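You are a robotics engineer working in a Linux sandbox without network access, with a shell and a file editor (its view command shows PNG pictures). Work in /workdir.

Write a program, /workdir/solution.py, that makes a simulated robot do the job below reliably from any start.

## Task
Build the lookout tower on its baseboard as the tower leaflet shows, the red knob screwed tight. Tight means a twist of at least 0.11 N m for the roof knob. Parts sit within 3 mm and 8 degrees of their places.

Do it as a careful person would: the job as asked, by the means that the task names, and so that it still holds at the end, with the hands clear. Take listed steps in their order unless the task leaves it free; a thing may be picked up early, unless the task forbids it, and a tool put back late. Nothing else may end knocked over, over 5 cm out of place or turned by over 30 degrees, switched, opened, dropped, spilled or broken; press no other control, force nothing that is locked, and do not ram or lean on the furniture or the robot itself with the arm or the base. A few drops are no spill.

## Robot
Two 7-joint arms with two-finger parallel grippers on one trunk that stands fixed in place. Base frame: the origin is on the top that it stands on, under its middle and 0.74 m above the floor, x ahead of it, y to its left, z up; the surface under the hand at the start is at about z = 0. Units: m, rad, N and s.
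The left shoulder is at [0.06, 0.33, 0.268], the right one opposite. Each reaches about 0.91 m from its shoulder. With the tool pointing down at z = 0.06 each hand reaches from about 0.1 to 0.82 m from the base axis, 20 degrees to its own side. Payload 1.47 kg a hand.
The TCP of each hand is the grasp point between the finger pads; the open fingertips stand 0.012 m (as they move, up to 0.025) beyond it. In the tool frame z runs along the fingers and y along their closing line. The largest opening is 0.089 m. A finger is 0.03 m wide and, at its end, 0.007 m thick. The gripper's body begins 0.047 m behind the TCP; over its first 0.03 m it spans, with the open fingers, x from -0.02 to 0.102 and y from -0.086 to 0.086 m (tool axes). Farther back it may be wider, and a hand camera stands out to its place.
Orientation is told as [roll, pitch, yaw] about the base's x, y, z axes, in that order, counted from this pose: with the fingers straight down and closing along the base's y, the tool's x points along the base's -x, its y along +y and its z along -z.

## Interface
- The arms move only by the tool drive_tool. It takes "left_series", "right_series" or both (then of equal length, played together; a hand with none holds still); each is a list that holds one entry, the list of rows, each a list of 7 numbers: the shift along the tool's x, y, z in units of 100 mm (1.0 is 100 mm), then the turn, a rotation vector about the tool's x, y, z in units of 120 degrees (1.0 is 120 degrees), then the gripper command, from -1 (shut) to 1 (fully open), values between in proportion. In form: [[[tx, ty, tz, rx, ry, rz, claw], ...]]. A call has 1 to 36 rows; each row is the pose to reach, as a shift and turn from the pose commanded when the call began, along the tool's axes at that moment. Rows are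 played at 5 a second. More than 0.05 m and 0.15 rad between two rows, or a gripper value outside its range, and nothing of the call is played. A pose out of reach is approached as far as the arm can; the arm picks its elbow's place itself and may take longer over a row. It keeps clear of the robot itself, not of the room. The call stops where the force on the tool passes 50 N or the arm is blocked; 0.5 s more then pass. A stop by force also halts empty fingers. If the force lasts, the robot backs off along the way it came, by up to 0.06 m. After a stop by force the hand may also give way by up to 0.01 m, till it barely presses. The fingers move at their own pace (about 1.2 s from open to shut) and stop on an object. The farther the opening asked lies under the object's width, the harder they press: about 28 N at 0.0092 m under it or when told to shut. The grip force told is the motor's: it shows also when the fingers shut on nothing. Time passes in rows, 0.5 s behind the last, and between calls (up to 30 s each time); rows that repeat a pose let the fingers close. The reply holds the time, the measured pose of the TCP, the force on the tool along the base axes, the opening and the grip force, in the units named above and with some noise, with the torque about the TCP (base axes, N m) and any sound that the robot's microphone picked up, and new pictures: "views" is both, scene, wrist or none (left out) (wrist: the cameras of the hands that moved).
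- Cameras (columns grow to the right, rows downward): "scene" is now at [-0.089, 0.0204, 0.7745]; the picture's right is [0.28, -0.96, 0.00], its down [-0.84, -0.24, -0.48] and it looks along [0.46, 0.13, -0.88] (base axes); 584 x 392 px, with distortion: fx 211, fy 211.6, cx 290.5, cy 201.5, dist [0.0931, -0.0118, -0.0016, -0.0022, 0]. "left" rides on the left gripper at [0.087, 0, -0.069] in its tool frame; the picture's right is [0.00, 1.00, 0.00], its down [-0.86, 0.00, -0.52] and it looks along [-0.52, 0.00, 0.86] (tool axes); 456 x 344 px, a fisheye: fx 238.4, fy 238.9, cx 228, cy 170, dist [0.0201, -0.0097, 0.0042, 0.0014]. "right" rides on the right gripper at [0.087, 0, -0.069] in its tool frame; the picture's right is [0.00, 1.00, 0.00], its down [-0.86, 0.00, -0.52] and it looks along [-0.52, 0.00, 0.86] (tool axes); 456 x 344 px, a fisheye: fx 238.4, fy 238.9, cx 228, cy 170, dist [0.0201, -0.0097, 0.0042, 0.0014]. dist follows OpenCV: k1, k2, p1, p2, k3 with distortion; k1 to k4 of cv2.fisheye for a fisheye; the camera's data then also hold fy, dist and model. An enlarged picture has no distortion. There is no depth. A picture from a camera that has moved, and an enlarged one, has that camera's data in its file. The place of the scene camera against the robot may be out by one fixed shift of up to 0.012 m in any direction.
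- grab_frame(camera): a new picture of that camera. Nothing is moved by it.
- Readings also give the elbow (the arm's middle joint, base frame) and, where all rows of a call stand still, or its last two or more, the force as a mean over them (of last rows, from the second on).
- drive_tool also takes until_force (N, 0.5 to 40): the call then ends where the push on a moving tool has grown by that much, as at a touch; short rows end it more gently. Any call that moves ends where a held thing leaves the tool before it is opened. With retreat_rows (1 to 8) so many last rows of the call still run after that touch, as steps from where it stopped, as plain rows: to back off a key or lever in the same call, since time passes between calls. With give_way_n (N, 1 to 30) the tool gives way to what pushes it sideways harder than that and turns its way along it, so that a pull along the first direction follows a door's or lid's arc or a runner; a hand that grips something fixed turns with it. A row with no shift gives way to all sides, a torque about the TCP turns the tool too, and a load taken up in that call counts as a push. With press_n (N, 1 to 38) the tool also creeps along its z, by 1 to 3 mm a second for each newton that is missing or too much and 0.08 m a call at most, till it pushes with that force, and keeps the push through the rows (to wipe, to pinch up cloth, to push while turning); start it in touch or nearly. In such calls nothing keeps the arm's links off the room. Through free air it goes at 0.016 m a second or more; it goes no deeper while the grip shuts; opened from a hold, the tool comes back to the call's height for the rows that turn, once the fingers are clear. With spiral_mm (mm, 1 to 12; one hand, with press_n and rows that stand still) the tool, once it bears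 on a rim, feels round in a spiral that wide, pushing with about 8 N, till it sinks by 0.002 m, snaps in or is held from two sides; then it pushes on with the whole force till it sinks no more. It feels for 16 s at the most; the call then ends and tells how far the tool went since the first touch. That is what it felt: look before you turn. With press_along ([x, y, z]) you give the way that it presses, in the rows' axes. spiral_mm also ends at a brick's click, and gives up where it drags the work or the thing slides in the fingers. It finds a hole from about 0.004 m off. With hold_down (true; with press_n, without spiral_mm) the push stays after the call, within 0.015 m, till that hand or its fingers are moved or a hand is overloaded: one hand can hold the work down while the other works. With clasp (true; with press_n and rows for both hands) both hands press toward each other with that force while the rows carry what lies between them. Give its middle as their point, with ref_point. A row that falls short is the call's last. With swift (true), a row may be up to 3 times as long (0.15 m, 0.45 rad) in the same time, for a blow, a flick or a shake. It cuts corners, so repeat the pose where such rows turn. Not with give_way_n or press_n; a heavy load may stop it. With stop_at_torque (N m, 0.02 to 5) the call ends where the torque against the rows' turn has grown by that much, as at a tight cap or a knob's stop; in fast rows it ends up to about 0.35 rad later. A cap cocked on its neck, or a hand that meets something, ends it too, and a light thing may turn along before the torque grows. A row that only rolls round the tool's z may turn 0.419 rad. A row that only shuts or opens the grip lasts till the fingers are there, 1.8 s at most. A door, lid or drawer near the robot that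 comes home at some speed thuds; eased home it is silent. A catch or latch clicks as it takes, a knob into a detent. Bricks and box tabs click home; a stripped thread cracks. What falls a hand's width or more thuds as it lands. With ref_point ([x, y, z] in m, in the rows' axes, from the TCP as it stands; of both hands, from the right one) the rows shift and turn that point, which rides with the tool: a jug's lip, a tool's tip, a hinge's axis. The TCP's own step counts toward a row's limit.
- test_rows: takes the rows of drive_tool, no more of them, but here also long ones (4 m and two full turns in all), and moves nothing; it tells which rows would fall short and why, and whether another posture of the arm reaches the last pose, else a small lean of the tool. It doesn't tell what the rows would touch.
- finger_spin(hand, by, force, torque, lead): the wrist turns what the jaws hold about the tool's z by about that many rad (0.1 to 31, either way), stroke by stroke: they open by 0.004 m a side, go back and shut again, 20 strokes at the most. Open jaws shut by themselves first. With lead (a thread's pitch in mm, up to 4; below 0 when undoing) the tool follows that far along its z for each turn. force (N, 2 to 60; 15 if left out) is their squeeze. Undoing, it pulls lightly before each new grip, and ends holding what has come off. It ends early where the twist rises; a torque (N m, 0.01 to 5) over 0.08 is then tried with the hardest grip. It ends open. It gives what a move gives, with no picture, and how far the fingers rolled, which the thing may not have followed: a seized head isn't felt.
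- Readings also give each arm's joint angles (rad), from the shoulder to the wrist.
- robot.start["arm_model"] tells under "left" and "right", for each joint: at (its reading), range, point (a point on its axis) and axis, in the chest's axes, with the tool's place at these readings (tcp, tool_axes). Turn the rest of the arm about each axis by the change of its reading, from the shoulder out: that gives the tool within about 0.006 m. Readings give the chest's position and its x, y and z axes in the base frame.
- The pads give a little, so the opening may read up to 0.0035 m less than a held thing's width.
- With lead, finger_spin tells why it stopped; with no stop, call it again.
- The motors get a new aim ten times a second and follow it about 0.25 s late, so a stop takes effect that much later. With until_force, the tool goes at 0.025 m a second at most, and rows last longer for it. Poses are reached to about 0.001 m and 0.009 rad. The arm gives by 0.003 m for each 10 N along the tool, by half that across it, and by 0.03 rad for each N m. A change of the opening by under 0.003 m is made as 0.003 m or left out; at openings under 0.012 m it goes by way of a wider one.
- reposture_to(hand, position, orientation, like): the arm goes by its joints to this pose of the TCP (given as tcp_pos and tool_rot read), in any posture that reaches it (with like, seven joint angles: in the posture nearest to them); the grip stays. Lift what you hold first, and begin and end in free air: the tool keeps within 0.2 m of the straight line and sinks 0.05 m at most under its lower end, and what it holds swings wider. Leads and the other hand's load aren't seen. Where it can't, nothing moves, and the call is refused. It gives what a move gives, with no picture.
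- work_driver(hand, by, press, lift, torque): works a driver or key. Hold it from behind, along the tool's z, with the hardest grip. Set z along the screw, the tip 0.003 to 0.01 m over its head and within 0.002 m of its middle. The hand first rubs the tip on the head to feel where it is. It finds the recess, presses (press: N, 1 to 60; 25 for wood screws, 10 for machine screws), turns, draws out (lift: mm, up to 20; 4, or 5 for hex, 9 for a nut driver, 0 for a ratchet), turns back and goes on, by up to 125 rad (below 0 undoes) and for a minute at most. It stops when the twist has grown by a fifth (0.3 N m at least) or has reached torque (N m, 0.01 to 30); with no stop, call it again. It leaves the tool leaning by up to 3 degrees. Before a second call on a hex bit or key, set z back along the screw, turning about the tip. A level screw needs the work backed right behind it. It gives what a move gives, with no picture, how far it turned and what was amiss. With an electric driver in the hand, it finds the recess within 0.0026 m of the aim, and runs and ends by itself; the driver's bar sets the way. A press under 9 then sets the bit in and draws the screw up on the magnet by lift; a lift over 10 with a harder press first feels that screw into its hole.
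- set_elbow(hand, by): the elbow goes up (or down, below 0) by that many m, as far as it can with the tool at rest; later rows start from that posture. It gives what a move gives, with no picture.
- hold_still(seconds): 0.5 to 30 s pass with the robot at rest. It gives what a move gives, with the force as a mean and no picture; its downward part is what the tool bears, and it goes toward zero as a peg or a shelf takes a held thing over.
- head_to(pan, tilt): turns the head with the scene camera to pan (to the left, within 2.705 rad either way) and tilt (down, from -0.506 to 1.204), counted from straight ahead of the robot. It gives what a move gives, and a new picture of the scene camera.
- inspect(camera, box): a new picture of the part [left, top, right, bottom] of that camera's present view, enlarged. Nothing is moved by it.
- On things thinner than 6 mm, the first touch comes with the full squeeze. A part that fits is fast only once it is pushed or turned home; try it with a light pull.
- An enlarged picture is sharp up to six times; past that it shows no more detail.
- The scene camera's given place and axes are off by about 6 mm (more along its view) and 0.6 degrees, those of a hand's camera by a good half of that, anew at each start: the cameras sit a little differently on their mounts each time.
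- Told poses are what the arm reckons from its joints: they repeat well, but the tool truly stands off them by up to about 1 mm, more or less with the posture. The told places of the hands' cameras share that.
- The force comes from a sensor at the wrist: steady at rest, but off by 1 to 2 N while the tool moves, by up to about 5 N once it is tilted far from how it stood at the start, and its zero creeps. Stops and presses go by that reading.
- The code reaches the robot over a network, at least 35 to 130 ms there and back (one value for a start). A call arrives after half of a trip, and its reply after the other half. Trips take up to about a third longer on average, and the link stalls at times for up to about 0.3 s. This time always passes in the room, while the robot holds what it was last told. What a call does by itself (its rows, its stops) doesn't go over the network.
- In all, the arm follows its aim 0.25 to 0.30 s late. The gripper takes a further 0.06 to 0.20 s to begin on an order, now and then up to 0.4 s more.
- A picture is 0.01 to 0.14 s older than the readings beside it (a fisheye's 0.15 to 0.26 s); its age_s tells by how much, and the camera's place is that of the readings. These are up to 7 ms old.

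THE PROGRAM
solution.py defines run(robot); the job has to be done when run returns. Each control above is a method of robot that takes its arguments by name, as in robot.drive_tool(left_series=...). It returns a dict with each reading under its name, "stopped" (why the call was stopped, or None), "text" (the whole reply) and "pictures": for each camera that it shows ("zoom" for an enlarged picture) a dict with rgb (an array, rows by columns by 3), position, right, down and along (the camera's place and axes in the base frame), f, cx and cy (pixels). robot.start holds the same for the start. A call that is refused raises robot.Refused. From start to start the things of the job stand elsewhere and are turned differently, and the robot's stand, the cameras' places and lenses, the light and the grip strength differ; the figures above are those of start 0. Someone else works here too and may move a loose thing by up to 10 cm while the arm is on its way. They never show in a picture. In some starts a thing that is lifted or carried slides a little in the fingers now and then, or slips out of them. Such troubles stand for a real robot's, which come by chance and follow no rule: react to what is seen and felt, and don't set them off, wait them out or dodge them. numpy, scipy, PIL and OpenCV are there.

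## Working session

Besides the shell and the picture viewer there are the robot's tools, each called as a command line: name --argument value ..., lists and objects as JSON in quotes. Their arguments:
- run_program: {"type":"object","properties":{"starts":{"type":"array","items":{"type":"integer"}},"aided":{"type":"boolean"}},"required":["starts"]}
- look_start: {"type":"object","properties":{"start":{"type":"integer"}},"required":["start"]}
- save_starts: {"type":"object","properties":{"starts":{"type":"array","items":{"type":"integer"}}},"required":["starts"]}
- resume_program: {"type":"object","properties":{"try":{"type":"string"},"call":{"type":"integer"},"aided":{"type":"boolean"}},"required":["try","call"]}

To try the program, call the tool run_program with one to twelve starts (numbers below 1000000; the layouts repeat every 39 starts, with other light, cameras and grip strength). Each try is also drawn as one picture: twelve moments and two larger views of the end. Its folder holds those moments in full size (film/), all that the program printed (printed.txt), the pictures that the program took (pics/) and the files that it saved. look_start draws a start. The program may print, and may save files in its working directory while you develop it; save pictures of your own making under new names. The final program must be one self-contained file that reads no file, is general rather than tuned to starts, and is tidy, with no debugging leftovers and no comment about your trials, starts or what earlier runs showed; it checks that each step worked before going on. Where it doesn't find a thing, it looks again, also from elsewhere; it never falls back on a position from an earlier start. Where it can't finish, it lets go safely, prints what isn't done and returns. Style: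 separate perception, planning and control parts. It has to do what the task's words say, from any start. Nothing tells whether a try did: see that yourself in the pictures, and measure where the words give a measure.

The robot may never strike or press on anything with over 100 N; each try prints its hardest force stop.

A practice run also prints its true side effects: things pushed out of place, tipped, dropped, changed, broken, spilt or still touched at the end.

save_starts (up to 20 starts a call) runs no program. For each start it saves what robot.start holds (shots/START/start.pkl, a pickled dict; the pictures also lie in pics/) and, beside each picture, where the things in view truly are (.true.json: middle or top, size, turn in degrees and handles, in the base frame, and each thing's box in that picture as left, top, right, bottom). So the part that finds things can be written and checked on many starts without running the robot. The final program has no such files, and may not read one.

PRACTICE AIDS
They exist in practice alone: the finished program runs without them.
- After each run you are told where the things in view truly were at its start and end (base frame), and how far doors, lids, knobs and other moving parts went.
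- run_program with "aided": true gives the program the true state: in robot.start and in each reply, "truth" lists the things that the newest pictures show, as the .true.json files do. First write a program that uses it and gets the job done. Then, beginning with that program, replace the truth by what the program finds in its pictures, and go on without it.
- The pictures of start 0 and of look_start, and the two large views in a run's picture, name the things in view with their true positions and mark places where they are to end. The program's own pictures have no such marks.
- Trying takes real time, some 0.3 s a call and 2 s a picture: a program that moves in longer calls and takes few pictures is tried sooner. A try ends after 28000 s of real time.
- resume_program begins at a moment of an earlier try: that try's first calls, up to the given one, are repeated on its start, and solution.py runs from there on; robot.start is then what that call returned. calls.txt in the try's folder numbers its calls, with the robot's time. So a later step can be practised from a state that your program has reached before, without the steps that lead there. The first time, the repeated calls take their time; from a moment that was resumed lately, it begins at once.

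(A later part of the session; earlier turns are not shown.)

```bash
cd /workdir && cat dev/p70_job.py
```

```text
# ======================================================================================
# The job
# ======================================================================================

class Scout:
    """Takes the hands' cameras round to keep the picture of the table true."""

    ZONES = {'right': 0.92, 'left': 0.28}
    MIDDLE = 0.6

    def __init__(self, world, hands):
        self.world, self.hands, self.stock = world, hands, Stocktaker(world)
        self.hunted_from = collections.defaultdict(list)

    def _zone(self, back):
        return np.array([0.3, self.world.wall - back, 0.02])

    def views_of(self, point, radius, distance, slants, count, earlier=(), aim=None):
        """Pictures of a place by the nearer free hand, and by the other one if that does not get enough."""
        views = []
        for hand in sorted(self.hands.values(), key=lambda hand: np.linalg.norm(hand.tool[:2, 3] - point[:2])):
            if len(views) < count and not hand.load:
                eyes = [*earlier, *(view.eye for view in views)]
                views += hand.look_around(point, radius, distance, slants, count - len(views), eyes, aim)
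        return views

    def _calibrate(self, hand):
        """Finds the baseboard with one hand's camera and learns from it how that camera sits."""
        middle, eyes = self._zone(self.MIDDLE), []
        for _ in range(4):
            wide = hand.look_around(middle, 0.24, 0.4, (0.3,), 1, eyes)
            eyes += [view.eye for view in wide]
            if not (wide and learn_table_tint(wide[0])):
                continue
            sureness, place = search(BASEBOARD, wide, self.stock.spots(middle, 0.22))
            if sureness > FAIR:
                close = hand.look_around(apply(place, BASEBOARD.shape.middle), 0.13, 0.3, (0.2, 0.45, 0.7), 4, eyes[-1:])
                sureness, place = self.stock.calibrate(hand.device, place, wide + close)
                note('calibrated', hand.side, round(sureness, 2), place[:3, 3], np.degrees(yaw_of(place)))
                if sureness > SURE:
                    return yawed([*place[:2, 3], 0], yaw_of(place)), wide
        raise Trouble('the baseboard is not to be seen')

    def survey(self):
        """Finds the baseboard, the furniture and the parts."""
        views = []
        for side, back in self.ZONES.items():
            place, wide = self._calibrate(self.hands[side])
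            views += wide + self.hands[side].look_around(self._zone(back), 0.27, 0.42, (0.3, 0.5), 4)
        self.world.tower = Tower(Thing(BASEBOARD, place))
        self.world.parts.append(self.world.tower.baseboard)
        self.stock.find_furniture(views)
        self.stock.take_stock(views, self.stock.spots())
        self.hunt()

    def hunt(self, near=(0, 0)):
        """Looks all over the table, from ever new sides, while parts are missing."""
        zones = sorted((self.MIDDLE, *self.ZONES.values()), key=lambda back: abs(self._zone(back)[1] - near[1]))
        for slants, back in itertools.product(((0.2, 0.45), (0.35, 0.7)), zones):
            if self.world.missing:
                note('hunt', [part.name for part in self.world.missing])
                views = self.views_of(self._zone(back), 0.3, 0.42, slants, 4, self.hunted_from[back][-8:])
                self.hunted_from[back] += [view.eye for view in views]
                self.stock.take_stock(views, self.stock.spots(self._zone(back), 0.36))

    def review(self, point):
        """Looks afresh at the loose parts near a point."""
        point = np.array([*point[:2], 0.02])
        views = self.views_of(point, 0.19, 0.33, (0.25, 0.55), 3)
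        self.stock.take_stock(views, self.stock.spots(point, 0.17))
        note('review', point, [part.name for part in self.world.missing])

    def examine(self, thing):
        """Measures a part from close by, and tells whether it is there."""
        views = self.views_of(thing.middle, thing.part.shape.radius + 0.025, 0.27, (0.3, 0.6), 3, aim=thing)
        thing.examined = True
        return self.stock.refine(thing, views)

    def find_tower(self):
        """Finds the tower again after it has been shifted."""
        tower, eyes = self.world.tower, []
        for _ in range(2):
            views = self.views_of(tower.place[:3, 3], 0.24, 0.42, (0.25, 0.5), 4, eyes)
            eyes += [view.eye for view in views]
            if self.stock.follow_tower(views) or self.stock.find_tower(views):
                return
        raise Trouble('the tower is not to be seen')

    def _tower_views(self):
        tower = self.world.tower
        top = max(thing.middle[2] for thing in tower.things)
        return self.views_of(apply(tower.place, [0, 0, top / 2 + 0.01]), 0.11 + top / 5, 0.33, (0.6, 0.9), 3)

    def check_tower(self):
        """Looks at the tower from all round; parts that are not on their seats count as loose again."""
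        tower = self.world.tower
        views = self._tower_views()
        if not self.stock.follow_tower(views):
            self.find_tower()
            views = self._tower_views()
        for step in reversed(list(tower.built)):
            if (self.stock.offset_from_seat(step, views) or 0.0) > TOLERANCE:
                self.world.forget(tower.built.pop(step))
                self.stock.find(step.part, views, tower.spots_over(step))
            elif step.part in (PLATFORM, ROOM, ROOF, KNOB):
                break
        tower.in_doubt = False

    def clear_doubts(self):
        """Looks again wherever the picture of the table may be wrong."""
        places, point = self.world.places_in_doubt, None
        if self.world.tower.in_doubt:
            self.check_tower()
        while places:
            point = places[0]
            self.review(point)
            places[:] = [place for place in places if np.linalg.norm(place[:2] - point[:2]) > 0.06]
        if point is not None:
            self.hunt(point)


class Fitter:
    """Takes parts up, puts them down and fits them on the tower."""

    HOVER = 5 * MM
    HOME = 2.2 * MM
    KNOB_LEAD = 1.5
    KNOB_TORQUE = 0.16

    def __init__(self, world):
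        self.world, self.stock = world, Stocktaker(world)

    def _arrive(self, hand, hold, skip=()):
        """Goes to the top of a hold and looks whether anything has been moved down there. Gives that view."""
        hand.enter(hold)
        view = hand.look(hold.place[:3, 3], 0.25)
        if not self.stock.all_in_place(view, hold.place[:3, 3], list(skip), hand.load_covers):
            raise Trouble('something has been moved')
        return view

    def take(self, hand, thing, hold):
        """Grasps a loose part, looking on the way down whether it is still there, and lifts it."""
        def follow(view):
            if not self.stock.follow(thing, view):
                raise Trouble(f'the {thing.part.name} is not where it was')
            return thing.place @ side_up @ hold.grasp.tool

        side_up = inverse(thing.place) @ hold.place
        hand.withdraw()
        hand.set_opening(hold.opening)
        goal = follow(self._arrive(hand, hold, [thing]))
        hand.glide([shifted(goal, shift) for shift in hold.way[4:][::-1]])
        goal = follow(hand.look(thing.middle, thing.part.shape.radius + 0.02))
        hand.glide([shifted(goal, hold.way[4])])
        if hand.feel(goal, 4 * MM, 3 * MM):
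            if apart(hand.tool, goal)[0] > 3 * MM:
                raise Trouble(f'the fingers met something over the {thing.part.name}')
            hand.through([shifted(hand.aim, EZ * 0.8 * MM)])
        hand.set_opening(0.0)
        note('width', hand.width, hold.grasp.width)
        if not hand.grips(hold.grasp):
            raise Trouble(f'the fingers missed the {thing.part.name}')
        in_tool = inverse(hand.tool) @ thing.place @ side_up
        in_tool[1, 3] -= apply(in_tool, hold.grasp.centre)[1]
        self.world.lift(thing)
        hand.load = Load(thing, hold.grasp.as_held(in_tool))
        hand.withdraw()
        self.sight_load(hand)

    def sight_load(self, hand, radius=0.0):
        """Sees how the part lies in the fingers, and gives the view for further use."""
        shape = hand.load.thing.part.shape
        middle = apply(hand.tool @ hand.load.in_tool, shape.middle * [1, 1, 0.5])
        view = hand.look(middle, max(shape.radius + 0.015, radius))
        self.stock.follow_load(hand.load, hand.tool, view)
        return view

    def put_down(self, hand, hold):
        """Stands the part in the hand on the table."""
        self._arrive(hand, hold)
        hand.glide([shifted(hold.place @ hand.load.grasp.tool, shift) for shift in hold.way[3:][::-1]])
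        self.sight_load(hand)
        goal = hold.place @ hand.load.grasp.tool
        hand.glide([shifted(goal, hold.way[2])])
        hand.feel(shifted(goal, -EZ * 6 * MM), near=8 * MM)
        note('put down', (hand.tool[:3, 3] - goal[:3, 3]) / MM)
        self.world.set_down(hold.place)
        hand.let_go(hold.opening)
        hand.withdraw()

    def set_aside(self, hand, spot):
        """Lowers the part in the hand over a free spot just as it hangs, until it touches, and lets go."""
        middle = apply(hand.tool @ hand.load.in_tool, hand.load.thing.part.shape.middle)
        hand.through([shifted(hand.aim, (spot - middle) * [1, 1, 0])], until_force=7)
        above, hand.visit = hand.aim, None
        hand.feel(shifted(above, -EZ * above[2, 3]), 4 * MM)
        self.world.lose_held(hand.tool[:3, 3])
        hand.let_go(hand.width + 0.02)
        hand.through([above], until_force=15)

    def _line_up(self, hand, step, side_up):
        """Brings the part just over its pegs or post by sight; gives the tool's pose with the part on its seat."""
        def seated():
            return self.world.tower.seat(step) @ side_up @ hand.load.grasp.tool

        for rise in (0.012, 0.0):
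            hand.glide([shifted(seated(), EZ * (step.slide + self.HOVER + rise))])
            if not self.stock.follow_tower([self.sight_load(hand, 0.075)], hand.load_covers):
                raise Trouble('the tower is not where it was')
        hand.glide([shifted(seated(), EZ * (step.slide + self.HOVER))])
        return seated()

    def _push_on(self, hand, step, seated):
        """Lowers the part until it bears; where it catches, presses, then feels round. Tells how far it is from home."""
        def lower():
            home = pose([*hand.aim[:2, 3], seated[2, 3] + step.thread - 8 * MM], hand.aim[:3, :3])
            hand.feel(home, 3 * MM if step.slide > 0.03 else 2 * MM, 10 * MM)
            note('short', step.label, round((hand.tool[2, 3] - seated[2, 3] - step.thread) / MM, 1), (hand.tool[:2, 3] - seated[:2, 3]) / MM)
            return hand.tool[2, 3] - seated[2, 3] - step.thread

        short, stuck = lower(), 0
        while short > self.HOME and stuck < 2:
            hand.press_down(10, spiral_mm=3.5 * stuck)
            before, short = short, lower()
            stuck = stuck + 1 if short > before - 2 * MM else 0
        return short

    def fit_on(self, hand, step, hold):
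        """Puts the part in the hand on its seat and lets go. Tells whether it was felt to get all the way."""
        tower = self.world.tower
        side_up = inverse(tower.seat(step)) @ hold.place
        self._arrive(hand, hold)
        way = [shift for shift in hold.way[::-1] if shift[2] > step.slide + self.HOVER + 0.012]
        hand.glide([shifted(hold.place @ hand.load.grasp.tool, shift) for shift in way])
        for _ in range(3):
            short = self._push_on(hand, step, self._line_up(hand, step, side_up))
            if short < max(step.slide - step.thread - 5 * MM, self.HOME):
                break
            hand.glide([shifted(hand.aim, EZ * 0.012)], 12)
        else:
            raise Trouble(f'the {step.label} does not go on')
        load = hand.load
        self.world.set_down(tower.seat(step) @ side_up)
        tower.built[step] = load.thing
        if step.thread:
            hand.load = None
            self._screw_down(hand, step, load.grasp)
        hand.let_go(hold.opening)
        hand.withdraw()
        return -4 * MM < short < self.HOME

    def _screw_down(self, hand, step, grasp):
        """Turns the knob until it bears on the roof with the torque asked for."""
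        for _ in range(5):
            tight = hand.spin(18.0, self.KNOB_LEAD, self.KNOB_TORQUE)
            note('spin', tight, hand.tool[:3, 3] / MM)
            if tight:
                return
            seat = self.world.tower.seat(step)
            upright = turn_onto(hand.aim[:3, 2], -EZ) @ hand.aim[:3, :3]
            hand.glide([pose([*hand.aim[:2, 3], seat[2, 3] + grasp.tool[2, 3] + 1 * MM], upright)])
        self.world.tower.built.pop(step)
        raise Trouble('the knob does not get tight')

    def seems_seated(self, hand, step):
        """Whether one view from above shows the part just fitted on its seat."""
        views = [hand.look(self.world.tower.built[step].middle, 0.11)]
        offset = self.stock.offset_from_seat(step, views) if self.stock.follow_tower(views) else None
        return offset is not None and offset < TOLERANCE

    def back_off(self, hand):
        """After trouble: takes the hand up again, with the part if it still has it."""
        if hand.load and not hand.grips(hand.load.grasp):
            self.world.lose_held(hand.tool[:3, 3])
            hand.load = None
        if hand.visit and not hand.load:
            hand.let_go(hand.visit.opening)
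        hand.withdraw()


class Job:
    """Builds the tower step by step, and starts afresh from what it sees after any trouble."""

    MOVES_PER_STEP = 12

    def __init__(self, robot):
        rig = Rig(robot)
        scene = View(robot.start['pictures']['scene'], Camera())
        learn_table_tint(scene)
        self.world = World(robot.start, guess_wall(scene))
        self.hands = {side: Hand(rig, self.world, side) for side in SIDES}
        for hand in self.hands.values():
            hand.other = self.hands[hand.pilot.other_side]
            hand.pilot.other_joints = hand.other.joints
        self.scout, self.fitter = Scout(self.world, self.hands), Fitter(self.world)
        self.planner = Planner(self.world, {side: hand.pilot for side, hand in self.hands.items()})

    def _plan(self, step):
        """The next transfer; a part that lies or leans is measured from close by first."""
        if not any(thing.part is step.part for thing in self.world.loose):
            self.scout.hunt()
        candidates = [thing for thing in self.world.loose if thing.part is step.part]
        for thing in candidates:
            if tilt_of(thing.place) > 0.03 and not thing.examined and not self.scout.examine(thing):
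                self.world.forget(thing)
                raise Trouble(f'the {thing.part.name} is not where it was')
        for hand in self.hands.values():
            hand.pilot.other_joints = hand.other.pilot.parking
        transfer = self.planner.plan(step)
        for hand in self.hands.values():
            hand.pilot.other_joints = hand.other.joints
        if transfer is None:
            self.world.places_in_doubt += [thing.middle for thing in candidates]
            raise Trouble(f'no way to take the {step.part.name}' if candidates else f'no {step.part.name} is to be seen')
        note('transfer', step.label, describe(transfer))
        return transfer

    def advance(self, step):
        """Makes one transfer toward this step."""
        transfer, tower = self._plan(step), self.world.tower
        hand, thing, hold = self.hands[transfer.side], transfer.thing, transfer.pick
        try:
            self.fitter.take(hand, thing, hold)
            hold = transfer.put
            if thing.part.mismatch(hand.load.in_tool, inverse(hold.grasp.tool)) > 6 * MM:
                other_hold = self.planner.hold_for(hand.side, hand.load, hold.place, transfer.final)
                if other_hold is None:
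                    raise Trouble(f'the {thing.part.name} has shifted in the fingers')
                hold = other_hold
            if transfer.final:
                tower.in_doubt = True
                seated = self.fitter.fit_on(hand, step, hold) and self.fitter.seems_seated(hand, step)
                tower.in_doubt = not (seated and tower.steps_left)
            else:
                self.fitter.put_down(hand, hold)
        except Trouble:
            hand.pilot.mishaps.append(hold.tool)
            self.world.places_in_doubt.append(hold.place[:3, 3])
            raise

    def unload(self, hand, in_order=True):
        """Gets rid of a part that is still in the hand: stood up in order if there is a way, else as it hangs."""
        self.fitter.sight_load(hand)
        hold = in_order and self.planner.rest_for(hand.side, hand.load, hand.joints)
        if hold:
            hand.pilot.mishaps.append(hold.tool)
            self.fitter.put_down(hand, hold)
            hand.pilot.mishaps.pop()
        else:
            self.fitter.set_aside(hand, (self.planner.free_spots(hand.load.thing, 1) or [hand.tool[:3, 3]])[0])

    def recover(self):
        """Brings the hands up and empty, and looks again at whatever is in doubt."""
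        for hand in self.hands.values():
            self.fitter.back_off(hand)
        for hand in self.hands.values():
            self.scout.clear_doubts()
            if hand.load:
                self.unload(hand)
        self.scout.clear_doubts()

    def build(self):
        self.scout.survey()
        tower, moves = self.world.tower, collections.Counter()
        while tower.steps_left or tower.in_doubt:
            step = (tower.steps_left or STEPS[-1:])[0]
            moves[step] += 1
            if moves[step] > self.MOVES_PER_STEP:
                raise Trouble(f'the {step.label} could not be fitted')
            try:
                self.recover()
                if tower.steps_left:
                    self.advance(tower.steps_left[0])
            except Trouble as trouble:
                print(f'{step.label}: {trouble}')
                note('TROUBLE', step.label, trouble)

    def finish(self):
        """Lets go of everything, takes the hands away and says what is not done."""
        for hand, in_order in itertools.product(self.hands.values(), (True, False)):
            try:
                self.fitter.back_off(hand)
                if hand.load:
                    self.unload(hand, in_order)
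                hand.park()
            except Trouble as trouble:
                print(f'While clearing the {hand.side} hand: {trouble}')
        left = self.world.tower.steps_left if self.world.tower else STEPS
        print('Not done: ' + ', '.join(step.label for step in left) if left else 'The tower is built.')


def run(robot):
    job = Job(robot)
    try:
        job.build()
    except Trouble as trouble:
        print(f'Giving up: {trouble}')
    job.finish()
```

run_program --starts '[8,20,2,5]'

```text
start 8: the program ran to its end; ended at 921 s after 534 calls; force stops 0; side effects: none; picture: runs/016_start8/film.png
truly, at the start (base frame, m): tower baseboard middle [0.279, 0.056, 0.018], turned -61.0 degrees; tower leg middle [0.227, 0.479, 0.067], turned -102.0 degrees; tower leg middle [0.213, 0.419, 0.067], turned -102.0 degrees; tower leg middle [0.2, 0.358, 0.067], turned -102.0 degrees; tower leg middle [0.187, 0.297, 0.067], turned -102.0 degrees; brace frame middle [0.354, 0.407, 0.022], turned -102.0 degrees; tower platform middle [0.211, -0.15, 0.061], turned 74.0 degrees; lookout room middle [0.394, -0.281, 0.031], turned -47.0 degrees; tower roof middle [0.433, -0.177, 0.027], turned 179.0 degrees; toy ladder middle [0.427, 0.382, 0.077], turned 93.0 degrees; roof knob middle [0.288, -0.398, 0.021], turned 31.0 degrees; tower leaflet middle [0.604, -0.175, 0.133], turned -90.0 degrees; lookout board middle [0.335, -0.279, 0.005], turned -96.0 degrees; steamer leaflet middle [0.604, 0.285, 0.133], turned -90.0 degrees; trestle board middle [0.295, 0.369, 0.009], turned -102.0 degrees
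truly, at the end (base frame, m): tower baseboard middle [0.279, 0.055, 0.018], turned -61.0 degrees; tower leg middle [0.243, 0.077, 0.079], turned 85.0 degrees; tower leg middle [0.278, 0.014, 0.079], turned 177.0 degrees; tower leg middle [0.341, 0.049, 0.079], turned -125.0 degrees; tower leg middle [0.306, 0.112, 0.079], turned -73.0 degrees; brace frame middle [0.292, 0.063, 0.074], turned -61.0 degrees; tower platform middle [0.292, 0.064, 0.178], turned 119.0 degrees; lookout room middle [0.292, 0.064, 0.16], turned 29.0 degrees; tower roof middle [0.292, 0.064, 0.2], turned -61.0 degrees; toy ladder middle [0.427, 0.382, 0.077], turned 93.0 degrees; roof knob middle [0.313, -0.476, 0.012], turned 82.0 degrees; long notched log middle [0.372, -0.649, 0.145], turned -91.0 degrees; short rough log middle [0.172, -0.65, 0.137], turned -92.0 degrees; long rough log middle [0.218, -0.67, 0.137], turned -91.0 degrees; shortest rough log middle [0.125, -0.64, 0.137], turned -90.0 degrees; long notched log middle [0.407, -0.65, 0.145], turned -91.0 degrees
truly, parts that move: mitre gauge head turns from 0 (shut) to 60 (open) degrees: -0 at the start, -0 to -0 on the way, -0 at the end
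lookout room: something has been moved
knob: no way to take the knob
knob: no way to take the knob
knob: no way to take the knob
knob: no way to take the knob
knob: no way to take the knob
knob: no way to take the knob
knob: no way to take the knob
knob: no way to take the knob
knob: no way to take the knob
knob: no way to take the knob
knob: no way to take the knob
knob: no way to take the knob
Giving up: the knob could not be fitted
Not done: knob, ladder
calls 534 pics 147 cpu 82

start 20: the program ran to its end; ended at 1287 s after 615 calls; force stops 0; side effects: none; picture: runs/016_start20/film.png
truly, at the start (base frame, m): tower baseboard middle [0.259, 0.04, 0.018], turned 56.0 degrees; tower leg middle [0.219, 0.512, 0.067], turned -81.0 degrees; tower leg middle [0.228, 0.45, 0.067], turned -81.0 degrees; tower leg middle [0.238, 0.389, 0.067], turned -81.0 degrees; tower leg middle [0.247, 0.328, 0.067], turned -81.0 degrees; brace frame middle [0.364, 0.491, 0.022], turned -81.0 degrees; tower platform middle [0.199, -0.184, 0.061], turned -160.0 degrees; lookout room middle [0.436, -0.337, 0.031], turned -37.0 degrees; tower roof middle [0.441, -0.139, 0.027], turned 173.0 degrees; toy ladder middle [0.279, 0.375, 0.077], turned 87.0 degrees; roof knob middle [0.343, -0.327, 0.021], turned -116.0 degrees; tower leaflet middle [0.604, -0.125, 0.133], turned -90.0 degrees; lookout board middle [0.327, -0.243, 0.005], turned -93.0 degrees; steamer leaflet middle [0.604, 0.335, 0.133], turned -90.0 degrees; trestle board middle [0.322, 0.434, 0.009], turned -81.0 degrees
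truly, at the end (base frame, m): tower baseboard middle [0.259, 0.04, 0.018], turned 56.0 degrees; tower leg middle [0.257, -0.001, 0.079], turned 85.0 degrees; tower leg middle [0.296, 0.059, 0.079], turned 29.0 degrees; tower leg middle [0.197, 0.039, 0.079], turned 166.0 degrees; tower leg middle [0.237, 0.098, 0.079], turned -180.0 degrees; brace frame middle [0.247, 0.049, 0.074], turned 146.0 degrees; tower platform middle [0.247, 0.049, 0.178], turned 147.0 degrees; lookout room middle [0.247, 0.048, 0.16], turned 57.0 degrees; tower roof middle [0.247, 0.049, 0.2], turned -123.0 degrees; toy ladder middle [0.303, 0.011, 0.089], turned 56.0 degrees; roof knob middle [0.247, 0.049, 0.234], turned 145.0 degrees; long rough log middle [0.218, -0.62, 0.137], turned -91.0 degrees; long notched log middle [0.372, -0.599, 0.145], turned -90.0 degrees; short rough log middle [0.172, -0.6, 0.137], turned -91.0 degrees; longest rough log middle [0.305, -0.65, 0.137], turned -89.0 degrees; shortest rough log middle [0.125, -0.59, 0.137], turned -90.0 degrees
truly, parts that move: mitre lock knob turns from 0 (shut) to 120 (open) degrees: -0 at the start, -0 to -0 on the way, -0 at the end; mitre gauge head turns from 0 (shut) to 60 (open) degrees: -0 at the start, -0 to -0 on the way, -0 at the end
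brace frame: the brace frame slipped out of the fingers
brace frame: the brace frame is not where it was
brace frame: the brace frame is not where it was
ladder: the ladder slipped out of the fingers
The tower is built.
calls 615 pics 153 cpu 103

start 2: the program ran to its end; ended at 1300 s after 580 calls; force stops 0; side effects: none; picture: runs/016_start2/film.png
truly, at the start (base frame, m): tower baseboard middle [0.256, -0.04, 0.018], turned -6.0 degrees; tower leg middle [0.203, 0.381, 0.067], turned -82.0 degrees; tower leg middle [0.212, 0.319, 0.067], turned -82.0 degrees; tower leg middle [0.221, 0.258, 0.067], turned -82.0 degrees; tower leg middle [0.23, 0.197, 0.067], turned -82.0 degrees; brace frame middle [0.348, 0.359, 0.022], turned -82.0 degrees; tower platform middle [0.254, -0.323, 0.061], turned -92.0 degrees; lookout room middle [0.222, -0.486, 0.031], turned 179.0 degrees; tower roof middle [0.43, -0.348, 0.027], turned -119.0 degrees; toy ladder middle [0.409, 0.241, 0.077], turned 26.0 degrees; roof knob middle [0.19, -0.415, 0.021], turned 38.0 degrees; steamer leaflet middle [0.604, 0.185, 0.133], turned -90.0 degrees; tower leaflet middle [0.604, -0.275, 0.133], turned -90.0 degrees; lookout board middle [0.316, -0.38, 0.005], turned -92.0 degrees; long notched log middle [0.442, -0.75, 0.145], turned -90.0 degrees; long notched log middle [0.477, -0.751, 0.145], turned -90.0 degrees
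truly, at the end (base frame, m): tower baseboard middle [0.255, -0.033, 0.018], turned -6.0 degrees; tower leg middle [0.296, 0.014, 0.079], turned -71.0 degrees; tower leg middle [0.224, 0.021, 0.079], turned 137.0 degrees; tower leg middle [0.288, -0.058, 0.079], turned -5.0 degrees; tower leg middle [0.217, -0.05, 0.079], turned -49.0 degrees; brace frame middle [0.256, -0.018, 0.074], turned -6.0 degrees; tower platform middle [0.256, -0.018, 0.178], turned -6.0 degrees; lookout room middle [0.256, -0.018, 0.16], turned 174.0 degrees; tower roof middle [0.257, -0.018, 0.2], turned 174.0 degrees; toy ladder middle [0.249, -0.085, 0.089], turned 174.0 degrees; roof knob middle [0.256, -0.018, 0.234], turned -97.0 degrees; long notched log middle [0.372, -0.749, 0.145], turned -91.0 degrees; short rough log middle [0.172, -0.75, 0.137], turned -92.0 degrees; long rough log middle [0.218, -0.77, 0.137], turned -91.0 degrees; shortest rough log middle [0.125, -0.74, 0.137], turned -90.0 degrees; mitre lock knob middle [0.017, -0.72, 0.187], turned to -0.0 degrees (shut 0.0, open 120.0)
truly, parts that move: mitre lock knob turns from 0 (shut) to 120 (open) degrees: -0 at the start, -0 to -0 on the way, -0 at the end; mitre gauge head turns from 0 (shut) to 60 (open) degrees: -0 at the start, -0 to -0 on the way, -0 at the end
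leg 4: the hand met something
knob: the hand met something
knob: the knob is not where it was
The tower is built.
calls 580 pics 139 cpu 124

start 5: the program ran to its end; ended at 972 s after 410 calls; force stops 0; side effects: none; picture: runs/016_start5/film.png
truly, at the start (base frame, m): tower baseboard middle [0.265, -0.077, 0.018], turned 178.0 degrees; tower leg middle [0.213, 0.384, 0.067], turned -82.0 degrees; tower leg middle [0.221, 0.322, 0.067], turned -82.0 degrees; tower leg middle [0.229, 0.261, 0.067], turned -82.0 degrees; tower leg middle [0.237, 0.199, 0.067], turned -82.0 degrees; brace frame middle [0.357, 0.359, 0.022], turned -82.0 degrees; tower platform middle [0.232, -0.261, 0.061], turned 45.0 degrees; lookout room middle [0.207, -0.436, 0.031], turned -73.0 degrees; tower roof middle [0.399, -0.315, 0.027], turned 72.0 degrees; toy ladder middle [0.417, 0.278, 0.077], turned -150.0 degrees; roof knob middle [0.394, -0.231, 0.021], turned 41.0 degrees; lookout board middle [0.325, -0.319, 0.005], turned -91.0 degrees; tower leaflet middle [0.59, -0.285, 0.133], turned -92.0 degrees; steamer leaflet middle [0.604, 0.185, 0.133], turned -90.0 degrees; trestle board middle [0.314, 0.303, 0.009], turned -82.0 degrees
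truly, at the end (base frame, m): tower baseboard middle [0.265, -0.077, 0.018], turned 178.0 degrees; tower leg middle [0.3, -0.129, 0.079], turned -89.0 degrees; tower leg middle [0.228, -0.127, 0.079], turned -79.0 degrees; tower leg middle [0.23, -0.055, 0.079], turned -115.0 degrees; tower leg middle [0.302, -0.057, 0.079], turned -55.0 degrees; brace frame middle [0.265, -0.092, 0.074], turned 178.0 degrees; tower platform middle [0.265, -0.092, 0.178], turned -1.0 degrees; lookout room middle [0.265, -0.093, 0.16], turned -91.0 degrees; tower roof middle [0.265, -0.092, 0.2], turned 179.0 degrees; toy ladder middle [0.267, -0.024, 0.089], turned -2.0 degrees; roof knob middle [0.265, -0.092, 0.234], turned 176.0 degrees; long notched log middle [0.372, -0.749, 0.145], turned -91.0 degrees; short rough log middle [0.172, -0.75, 0.137], turned -92.0 degrees; long rough log middle [0.218, -0.77, 0.137], turned -91.0 degrees; shortest rough log middle [0.125, -0.74, 0.137], turned -90.0 degrees; mitre lock knob middle [0.017, -0.72, 0.187], turned to -0.0 degrees (shut 0.0, open 120.0)
truly, parts that move: mitre lock knob turns from 0 (shut) to 120 (open) degrees: -0 at the start, -0 to -0 on the way, -0 at the end
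The tower is built.
calls 410 pics 99 cpu 78
```

```bash
cd /workdir && ls runs/016_start8 | head -20 && grep -v '^    \.' runs/016_start8/log.txt | tail -90 | cut -c1-220
```

```text
calls.txt
film
film.png
log.txt
pics
printed.txt
solution.py
start.pkl
v000.pkl
v001.pkl
v002.pkl
v003.pkl
v004.pkl
v005.pkl
v006.pkl
v007.pkl
v008.pkl
v009.pkl
v010.pkl
v011.pkl
#354 review [0.31,-0.48,0.02] ['knob']
#354 hunt ['knob']
        err [-0.18,0.09,-0.29] [-0.09,0.16,-0.02]
        err [0.24,-0.05,0.31] [-0.08,-0.19,0.13]
        err [0.13,0.35,-0.42] [-0.16,0.01,0.08]
        err [0.05,0.74,-0.39] [-0.11,-0.11,-0.]
        err [-0.01,-0.62,0.18] [-0.15,0.2,-0.13]
        err [0.6,-0.05,0.31] [-0.2,0.14,-0.19]
        err [-0.12,0.06,0.21] [0.19,-0.24,-0.01]
#375 TROUBLE knob no way to take the knob
        err [-0.6,0.28,-0.14] [-0.11,0.02,-0.07]
        err [-0.66,0.43,-0.35] [0.06,0.28,-0.05]
        err [-0.27,-0.51,-0.14] [0.12,-0.03,-0.04]
#384 review [0.31,-0.48,0.02] []
#384 TROUBLE knob no way to take the knob
        err [0.27,-0.06,0.63] [-0.13,0.01,0.04]
        err [-0.3,-0.02,-0.08] [-0.1,0.06,0.1]
        err [0.59,0.13,0.43] [0.08,-0.1,0.03]
#393 review [0.31,-0.48,0.02] []
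#393 TROUBLE knob no way to take the knob
        err [0.34,0.04,0.43] [0.08,-0.1,-0.09]
        err [0.5,-0.2,-0.14] [0.12,-0.03,0.08]
        err [-0.1,0.02,0.5] [-0.11,-0.13,-0.06]
        err [-0.69,-0.15,-0.59] [-0.1,0.06,-0.41]
#403 review [0.31,-0.48,0.02] ['knob']
#403 hunt ['knob']
        err [0.27,-0.32,-0.12] [-0.09,0.09,-0.12]
        err [-0.3,-0.12,0.07] [-0.17,-0.12,0.2]
        err [0.01,-0.75,-0.22] [-0.,0.,-0.31]
        err [-0.17,0.02,0.07] [-0.06,-0.1,0.1]
        err [-0.25,0.19,0.27] [0.17,-0.12,-0.23]
        err [0.12,0.54,-0.66] [0.12,0.17,0.29]
        err [-0.42,0.23,0.43] [-0.06,-0.02,0.05]
        err [-0.4,-0.76,-0.] [0.09,0.13,-0.06]
#425 TROUBLE knob no way to take the knob
        err [0.29,1.04,-0.47] [-0.18,-0.19,-0.06]
        err [-0.02,0.14,0.13] [-0.14,-0.11,-0.07]
        err [0.15,0.23,0.32] [-0.02,-0.11,-0.13]
        err [-0.17,0.14,-0.65] [0.1,-0.23,0.2]
#435 review [0.31,-0.48,0.02] []
#435 TROUBLE knob no way to take the knob
        err [-0.36,-0.07,-0.17] [0.25,-0.07,-0.2]
        err [-0.,-0.11,0.36] [-0.04,-0.04,-0.08]
        err [0.07,-0.16,0.2] [-0.07,-0.09,-0.05]
        err [-0.4,0.74,-0.09] [0.,-0.,-0.01]
#445 review [0.31,-0.48,0.02] ['knob']
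#445 hunt ['knob']
        err [-0.37,0.4,0.18] [0.,-0.23,0.09]
        err [0.2,-0.28,0.37] [-0.18,-0.22,-0.11]
        err [-0.4,0.11,-0.39] [-0.13,-0.34,-0.22]
        err [0.53,-0.08,-0.03] [-0.16,-0.04,-0.03]
        err [-0.14,-0.17,0.18] [0.16,0.17,-0.13]
        err [0.14,0.46,0.01] [0.24,0.19,-0.07]
        err [0.86,-0.04,0.01] [-0.11,-0.02,-0.02]
#466 TROUBLE knob no way to take the knob
        err [0.07,0.3,-0.24] [0.08,0.1,-0.19]
        err [-0.19,0.45,-0.15] [0.18,0.23,0.17]
        err [0.41,-0.08,-0.34] [0.1,0.29,-0.13]
#475 review [0.31,-0.48,0.02] []
#475 TROUBLE knob no way to take the knob
        err [-0.01,0.16,0.13] [-0.13,0.01,-0.02]
        err [0.13,0.3,0.12] [-0.1,0.06,-0.13]
        err [0.62,0.24,0.23] [0.15,-0.2,0.15]
#484 review [0.31,-0.48,0.02] []
#484 TROUBLE knob no way to take the knob
        err [0.26,0.02,0.23] [0.15,-0.2,0.04]
        err [0.12,0.37,0.16] [0.2,-0.02,-0.16]
        err [0.22,0.4,0.6] [0.,0.,-0.16]
        err [-0.17,0.42,0.01] [-0.21,-0.01,-0.19]
#494 review [0.31,-0.48,0.02] ['knob']
#494 hunt ['knob']
        err [-0.28,0.59,0.31] [0.,0.,-0.08]
        err [-0.32,-0.77,-0.52] [-0.,0.,-0.09]
        err [0.24,-0.25,-0.29] [-0.09,-0.13,-0.1]
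        err [0.22,0.02,-0.09] [-0.23,0.04,0.13]
        err [-0.,-0.96,-0.37] [0.,0.,-0.21]
        err [0.17,0.27,0.36] [0.16,0.04,-0.01]
        err [0.6,0.37,0.06] [-0.08,0.1,0.32]
#515 TROUBLE knob no way to take the knob
        err [-0.44,0.47,-0.14] [0.08,-0.19,-0.19]
        err [0.5,-0.38,0.05] [0.14,0.19,0.06]
        err [0.4,0.18,0.16] [0.05,-0.12,-0.21]
#524 review [0.31,-0.48,0.02] []
#524 TROUBLE knob no way to take the knob
        err [0.35,0.06,0.13] [-0.03,-0.25,0.21]
        err [-0.02,0.1,-0.28] [-0.21,-0.01,0.16]
        err [0.67,0.25,-0.17] [0.21,0.15,0.18]
#533 review [0.31,-0.48,0.02] []
#533 TROUBLE knob no way to take the knob
        err [0.55,-0.71,0.3] [0.23,-0.11,-0.21]
```

View /workdir/runs/016_start8/film.png

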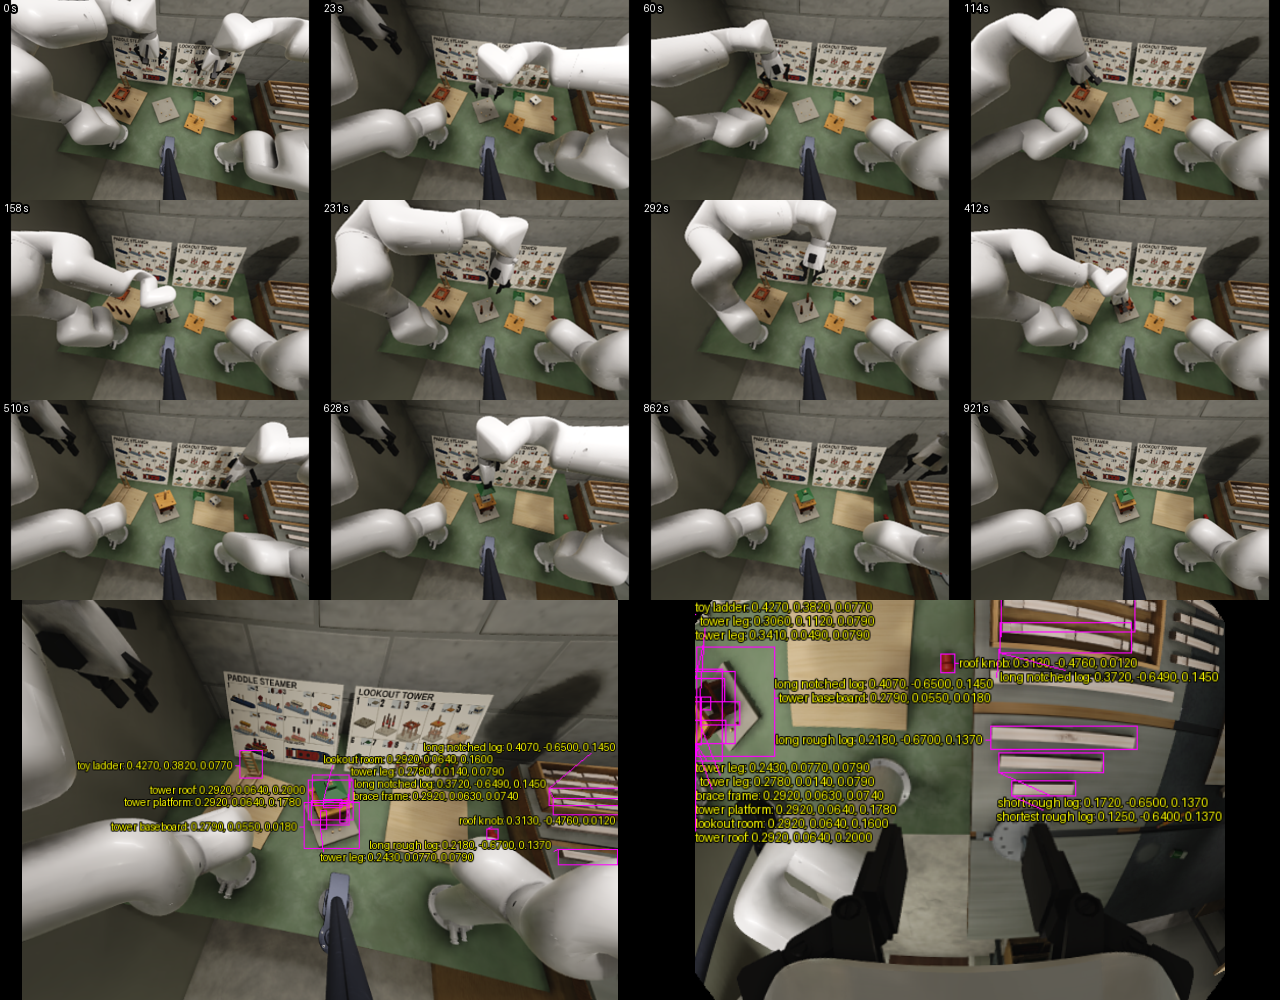

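```bash
cd /workdir && grep -v '^    \.' runs/016_start8/log.txt | grep -v '   err' | head -120 | cut -c1-260
```

```text
#16 calibrated right 0.89 [0.28,0.06,-0.] -60.75
#44 calibrated left 0.9 [0.28,0.06,0.] -60.68
#56 board trestle board 0.91 []
#56 board lookout board 0.8 []
#56 transfer leg 1 leg at [0.226 0.479 0.067] tilt 0 left 15deg/42/0.2>15deg/42/0.1
#60 around brace frame 0.89
#60 around leg 0.88
#60 around leg 0.87
#60 around leg 0.85
#60 follow leg [0.45,-0.5,0.] 0.78
#63 follow leg [-0.52,-0.92,0.] 0.82
#66 width 0.0141 0.014
#69 load 0.92 [-0.29,0.22,-0.34] [0.15,0.27,-0.04]
#72 around leg 0.84
#72 around baseboard 0.9
#76 load 0.93 [0.08,0.19,-0.04] [-0.02,0.05,0.]
#76 tower [0.05,-0.03,0.] -0.07594 0.91
#79 load 0.94 [-0.14,0.08,-0.17] [-0.,0.05,0.]
#79 tower [0.49,0.33,0.01] -0.09126 0.9
#81 short leg 1 0 [-0.04,0.32]
#85 tower [-1.05,-0.73,-0.] 0.08801 0.89
#85 seat leg 1 [0.15,0.19,0.32] 0 0.88
#85 transfer leg 2 leg at [0.213 0.419 0.067] tilt 0 left 15deg/42/0.7>15deg/42/0.1
#89 around leg 0.9
#89 around leg 0.89
#89 follow leg [0.15,-0.67,-0.] 0.74
#92 follow leg [-0.63,-0.86,0.01] 0.82
#95 width 0.0141 0.014
#98 load 0.94 [-0.09,0.21,-0.33] [0.05,0.27,-0.01]
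#101 around platform 0.83
#101 around baseboard 0.9
#105 load 0.99 [-0.29,-0.07,-0.3] [0.05,0.12,-0.01]
#105 tower [0.69,-0.01,0.02] 0.08138 0.87
#108 load 0.97 [0.3,0.21,-0.07] [-0.02,-0.01,0.01]
#108 tower [0.02,-0.4,0.02] -0.01968 0.88
#111 short leg 2 0.2 [0.28,-0.15]
#115 tower [-0.19,0.49,0.01] 0.0378 0.91
#115 seat leg 2 [-0.06,0.21,0.29] 0.1 0.91
#115 transfer leg 3 leg at [0.2   0.359 0.067] tilt 0 left 30deg/42/0.4>30deg/42/0.2
#119 around leg 0.83
#119 follow leg [0.38,-0.83,0.] 0.84
#122 follow leg [-1.03,-0.07,0.01] 0.81
#125 width 0.0141 0.014
#128 load 0.94 [-0.4,0.22,-0.63] [-0.01,0.48,0.]
#131 around platform 0.82
#131 around baseboard 0.93
#135 load 0.97 [2.61,0.31,1.99] [0.05,-1.03,-0.03]
#135 tower [-0.18,-0.31,0.03] 0.08387 0.86
#138 load 0.97 [-0.36,-0.28,0.39] [0.09,0.25,-0.05]
#138 tower [0.26,-0.06,0.02] -0.4833 0.82
#141 short leg 3 13.4 [0.29,-0.12]
#144 short leg 3 0.6 [0.59,-0.02]
#148 tower [0.17,-0.01,0.] 0.1725 0.93
#148 seat leg 3 [0.03,0.04,0.15] 0.1 0.95
#148 transfer leg 4 leg at [0.186 0.298 0.067] tilt 0 left 30deg/42/0.4>30deg/42/0.2
#152 follow leg [0.44,-0.4,0.] 0.8
#155 follow leg [-1.19,-0.21,0.] 0.85
#158 width 0.0141 0.014
#161 load 0.95 [-0.3,0.45,-0.48] [-0.05,0.7,0.03]
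#164 around baseboard 0.91
#168 load 0.96 [0.37,0.05,0.09] [0.03,-0.13,-0.02]
#168 tower [-0.01,-0.17,0.01] -0.02428 0.91
#171 load 0.94 [-0.12,-0.08,-0.08] [0.02,-0.04,-0.01]
#171 tower [-0.23,0.05,0.] 0.03867 0.9
#173 short leg 4 -0.3 [0.12,-0.14]
#177 tower [0.22,0.73,0.01] 0.06769 0.93
#177 seat leg 4 [-0.19,0.17,-0.44] 0.2 0.96
#177 transfer brace frame brace frame at [0.354 0.407 0.022] tilt 0 left 0deg/52/0.2>0deg/52/0.0
#181 around ladder 0.87
#181 follow brace frame [-0.57,-0.81,-0.] 0.87
#184 follow brace frame [1.36,0.13,0.02] 0.82
#187 width 0.0239 0.024
#190 load 0.9 [0.37,0.22,-0.15] [0.58,-0.02,-0.09]
#193 around platform 0.62
#193 around baseboard 0.87
#197 load 0.91 [0.12,-0.08,-0.] [0.12,-0.09,0.03]
#197 tower [0.09,-0.04,-0.] -0.04211 0.84
#200 load 0.9 [-0.23,0.22,-0.12] [0.04,-0.02,-0.]
#200 tower [-0.02,0.08,-0.] 0.02028 0.87
#203 short brace frame 3.3 [0.65,-0.28]
#207 short brace frame 3.1 [0.25,-0.18]
#211 short brace frame 2.3 [-0.05,0.42]
#222 tower [-0.35,-1.03,0.] -0.1131 0.88
#222 seat brace frame [-0.13,0.51,0.03] 0.1 0.91
#222 seat leg 4 [0.08,-0.07,0.14] 0.1 0.91
#222 seat leg 3 [0.,-0.16,0.22] 0.1 0.9
#222 seat leg 2 [-0.05,-0.09,0.16] 0.1 0.91
#222 seat leg 1 [-0.17,-0.08,0.1] 0.2 0.91
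#222 transfer platform platform at [ 0.211 -0.15   0.061] tilt 0 right 15deg/40/0.1>15deg/40/0.1
#227 around roof 0.84
#227 around lookout room 0.86
#227 follow platform [0.24,0.22,0.] 0.83
#230 follow platform [-0.12,-0.78,0.02] 0.88
#233 width 0.012 0.0115
#236 load 0.97 [0.12,0.16,-1.04] [-0.09,0.06,-0.01]
#239 around baseboard 0.82
#243 load 0.95 [-0.05,-0.13,0.42] [0.01,0.26,-0.02]
#243 tower [0.87,0.54,-0.] 0.02515 0.82
#246 load 0.96 [-0.11,-0.04,-0.26] [-0.07,-0.06,0.01]
#246 tower [-0.05,-0.16,-0.] 0.04087 0.84
#248 short platform 0.6 [0.25,0.5]
#252 tower [0.47,0.18,0.01] -0.05631 0.89
#252 seat platform [0.03,0.11,0.32] 0.1 0.93
#252 transfer lookout room lookout room at [ 0.394 -0.281  0.031] tilt 0 right 0deg/84/0.0>0deg/84/0.3
#257 around roof 0.83
#257 around knob 0.05
#257 TROUBLE lookout room something has been moved
#267 review [0.29,-0.4,0.02] []
#276 review [0.39,-0.28,0.02] []
#276 transfer lookout room lookout room at [ 0.394 -0.281  0.031] tilt 0 right 0deg/84/0.0>0deg/84/0.3
#280 around roof 0.83
#280 around knob 0.69
#280 follow lookout room [-0.33,-0.11,-0.] 0.85
#283 follow lookout room [-0.33,-0.63,0.01] 0.88
#286 width 0.0561 0.056
#289 load 0.88 [-0.35,0.09,-0.39] [-0.13,-0.24,0.18]
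#292 around baseboard 0.92
#296 load 0.89 [0.29,-0.14,0.17] [0.07,-0.01,-0.07]
#296 tower [-0.07,0.,0.] -0.03682 0.81
#299 load 0.88 [0.37,-0.23,-0.14] [0.01,-0.03,-0.04]
```

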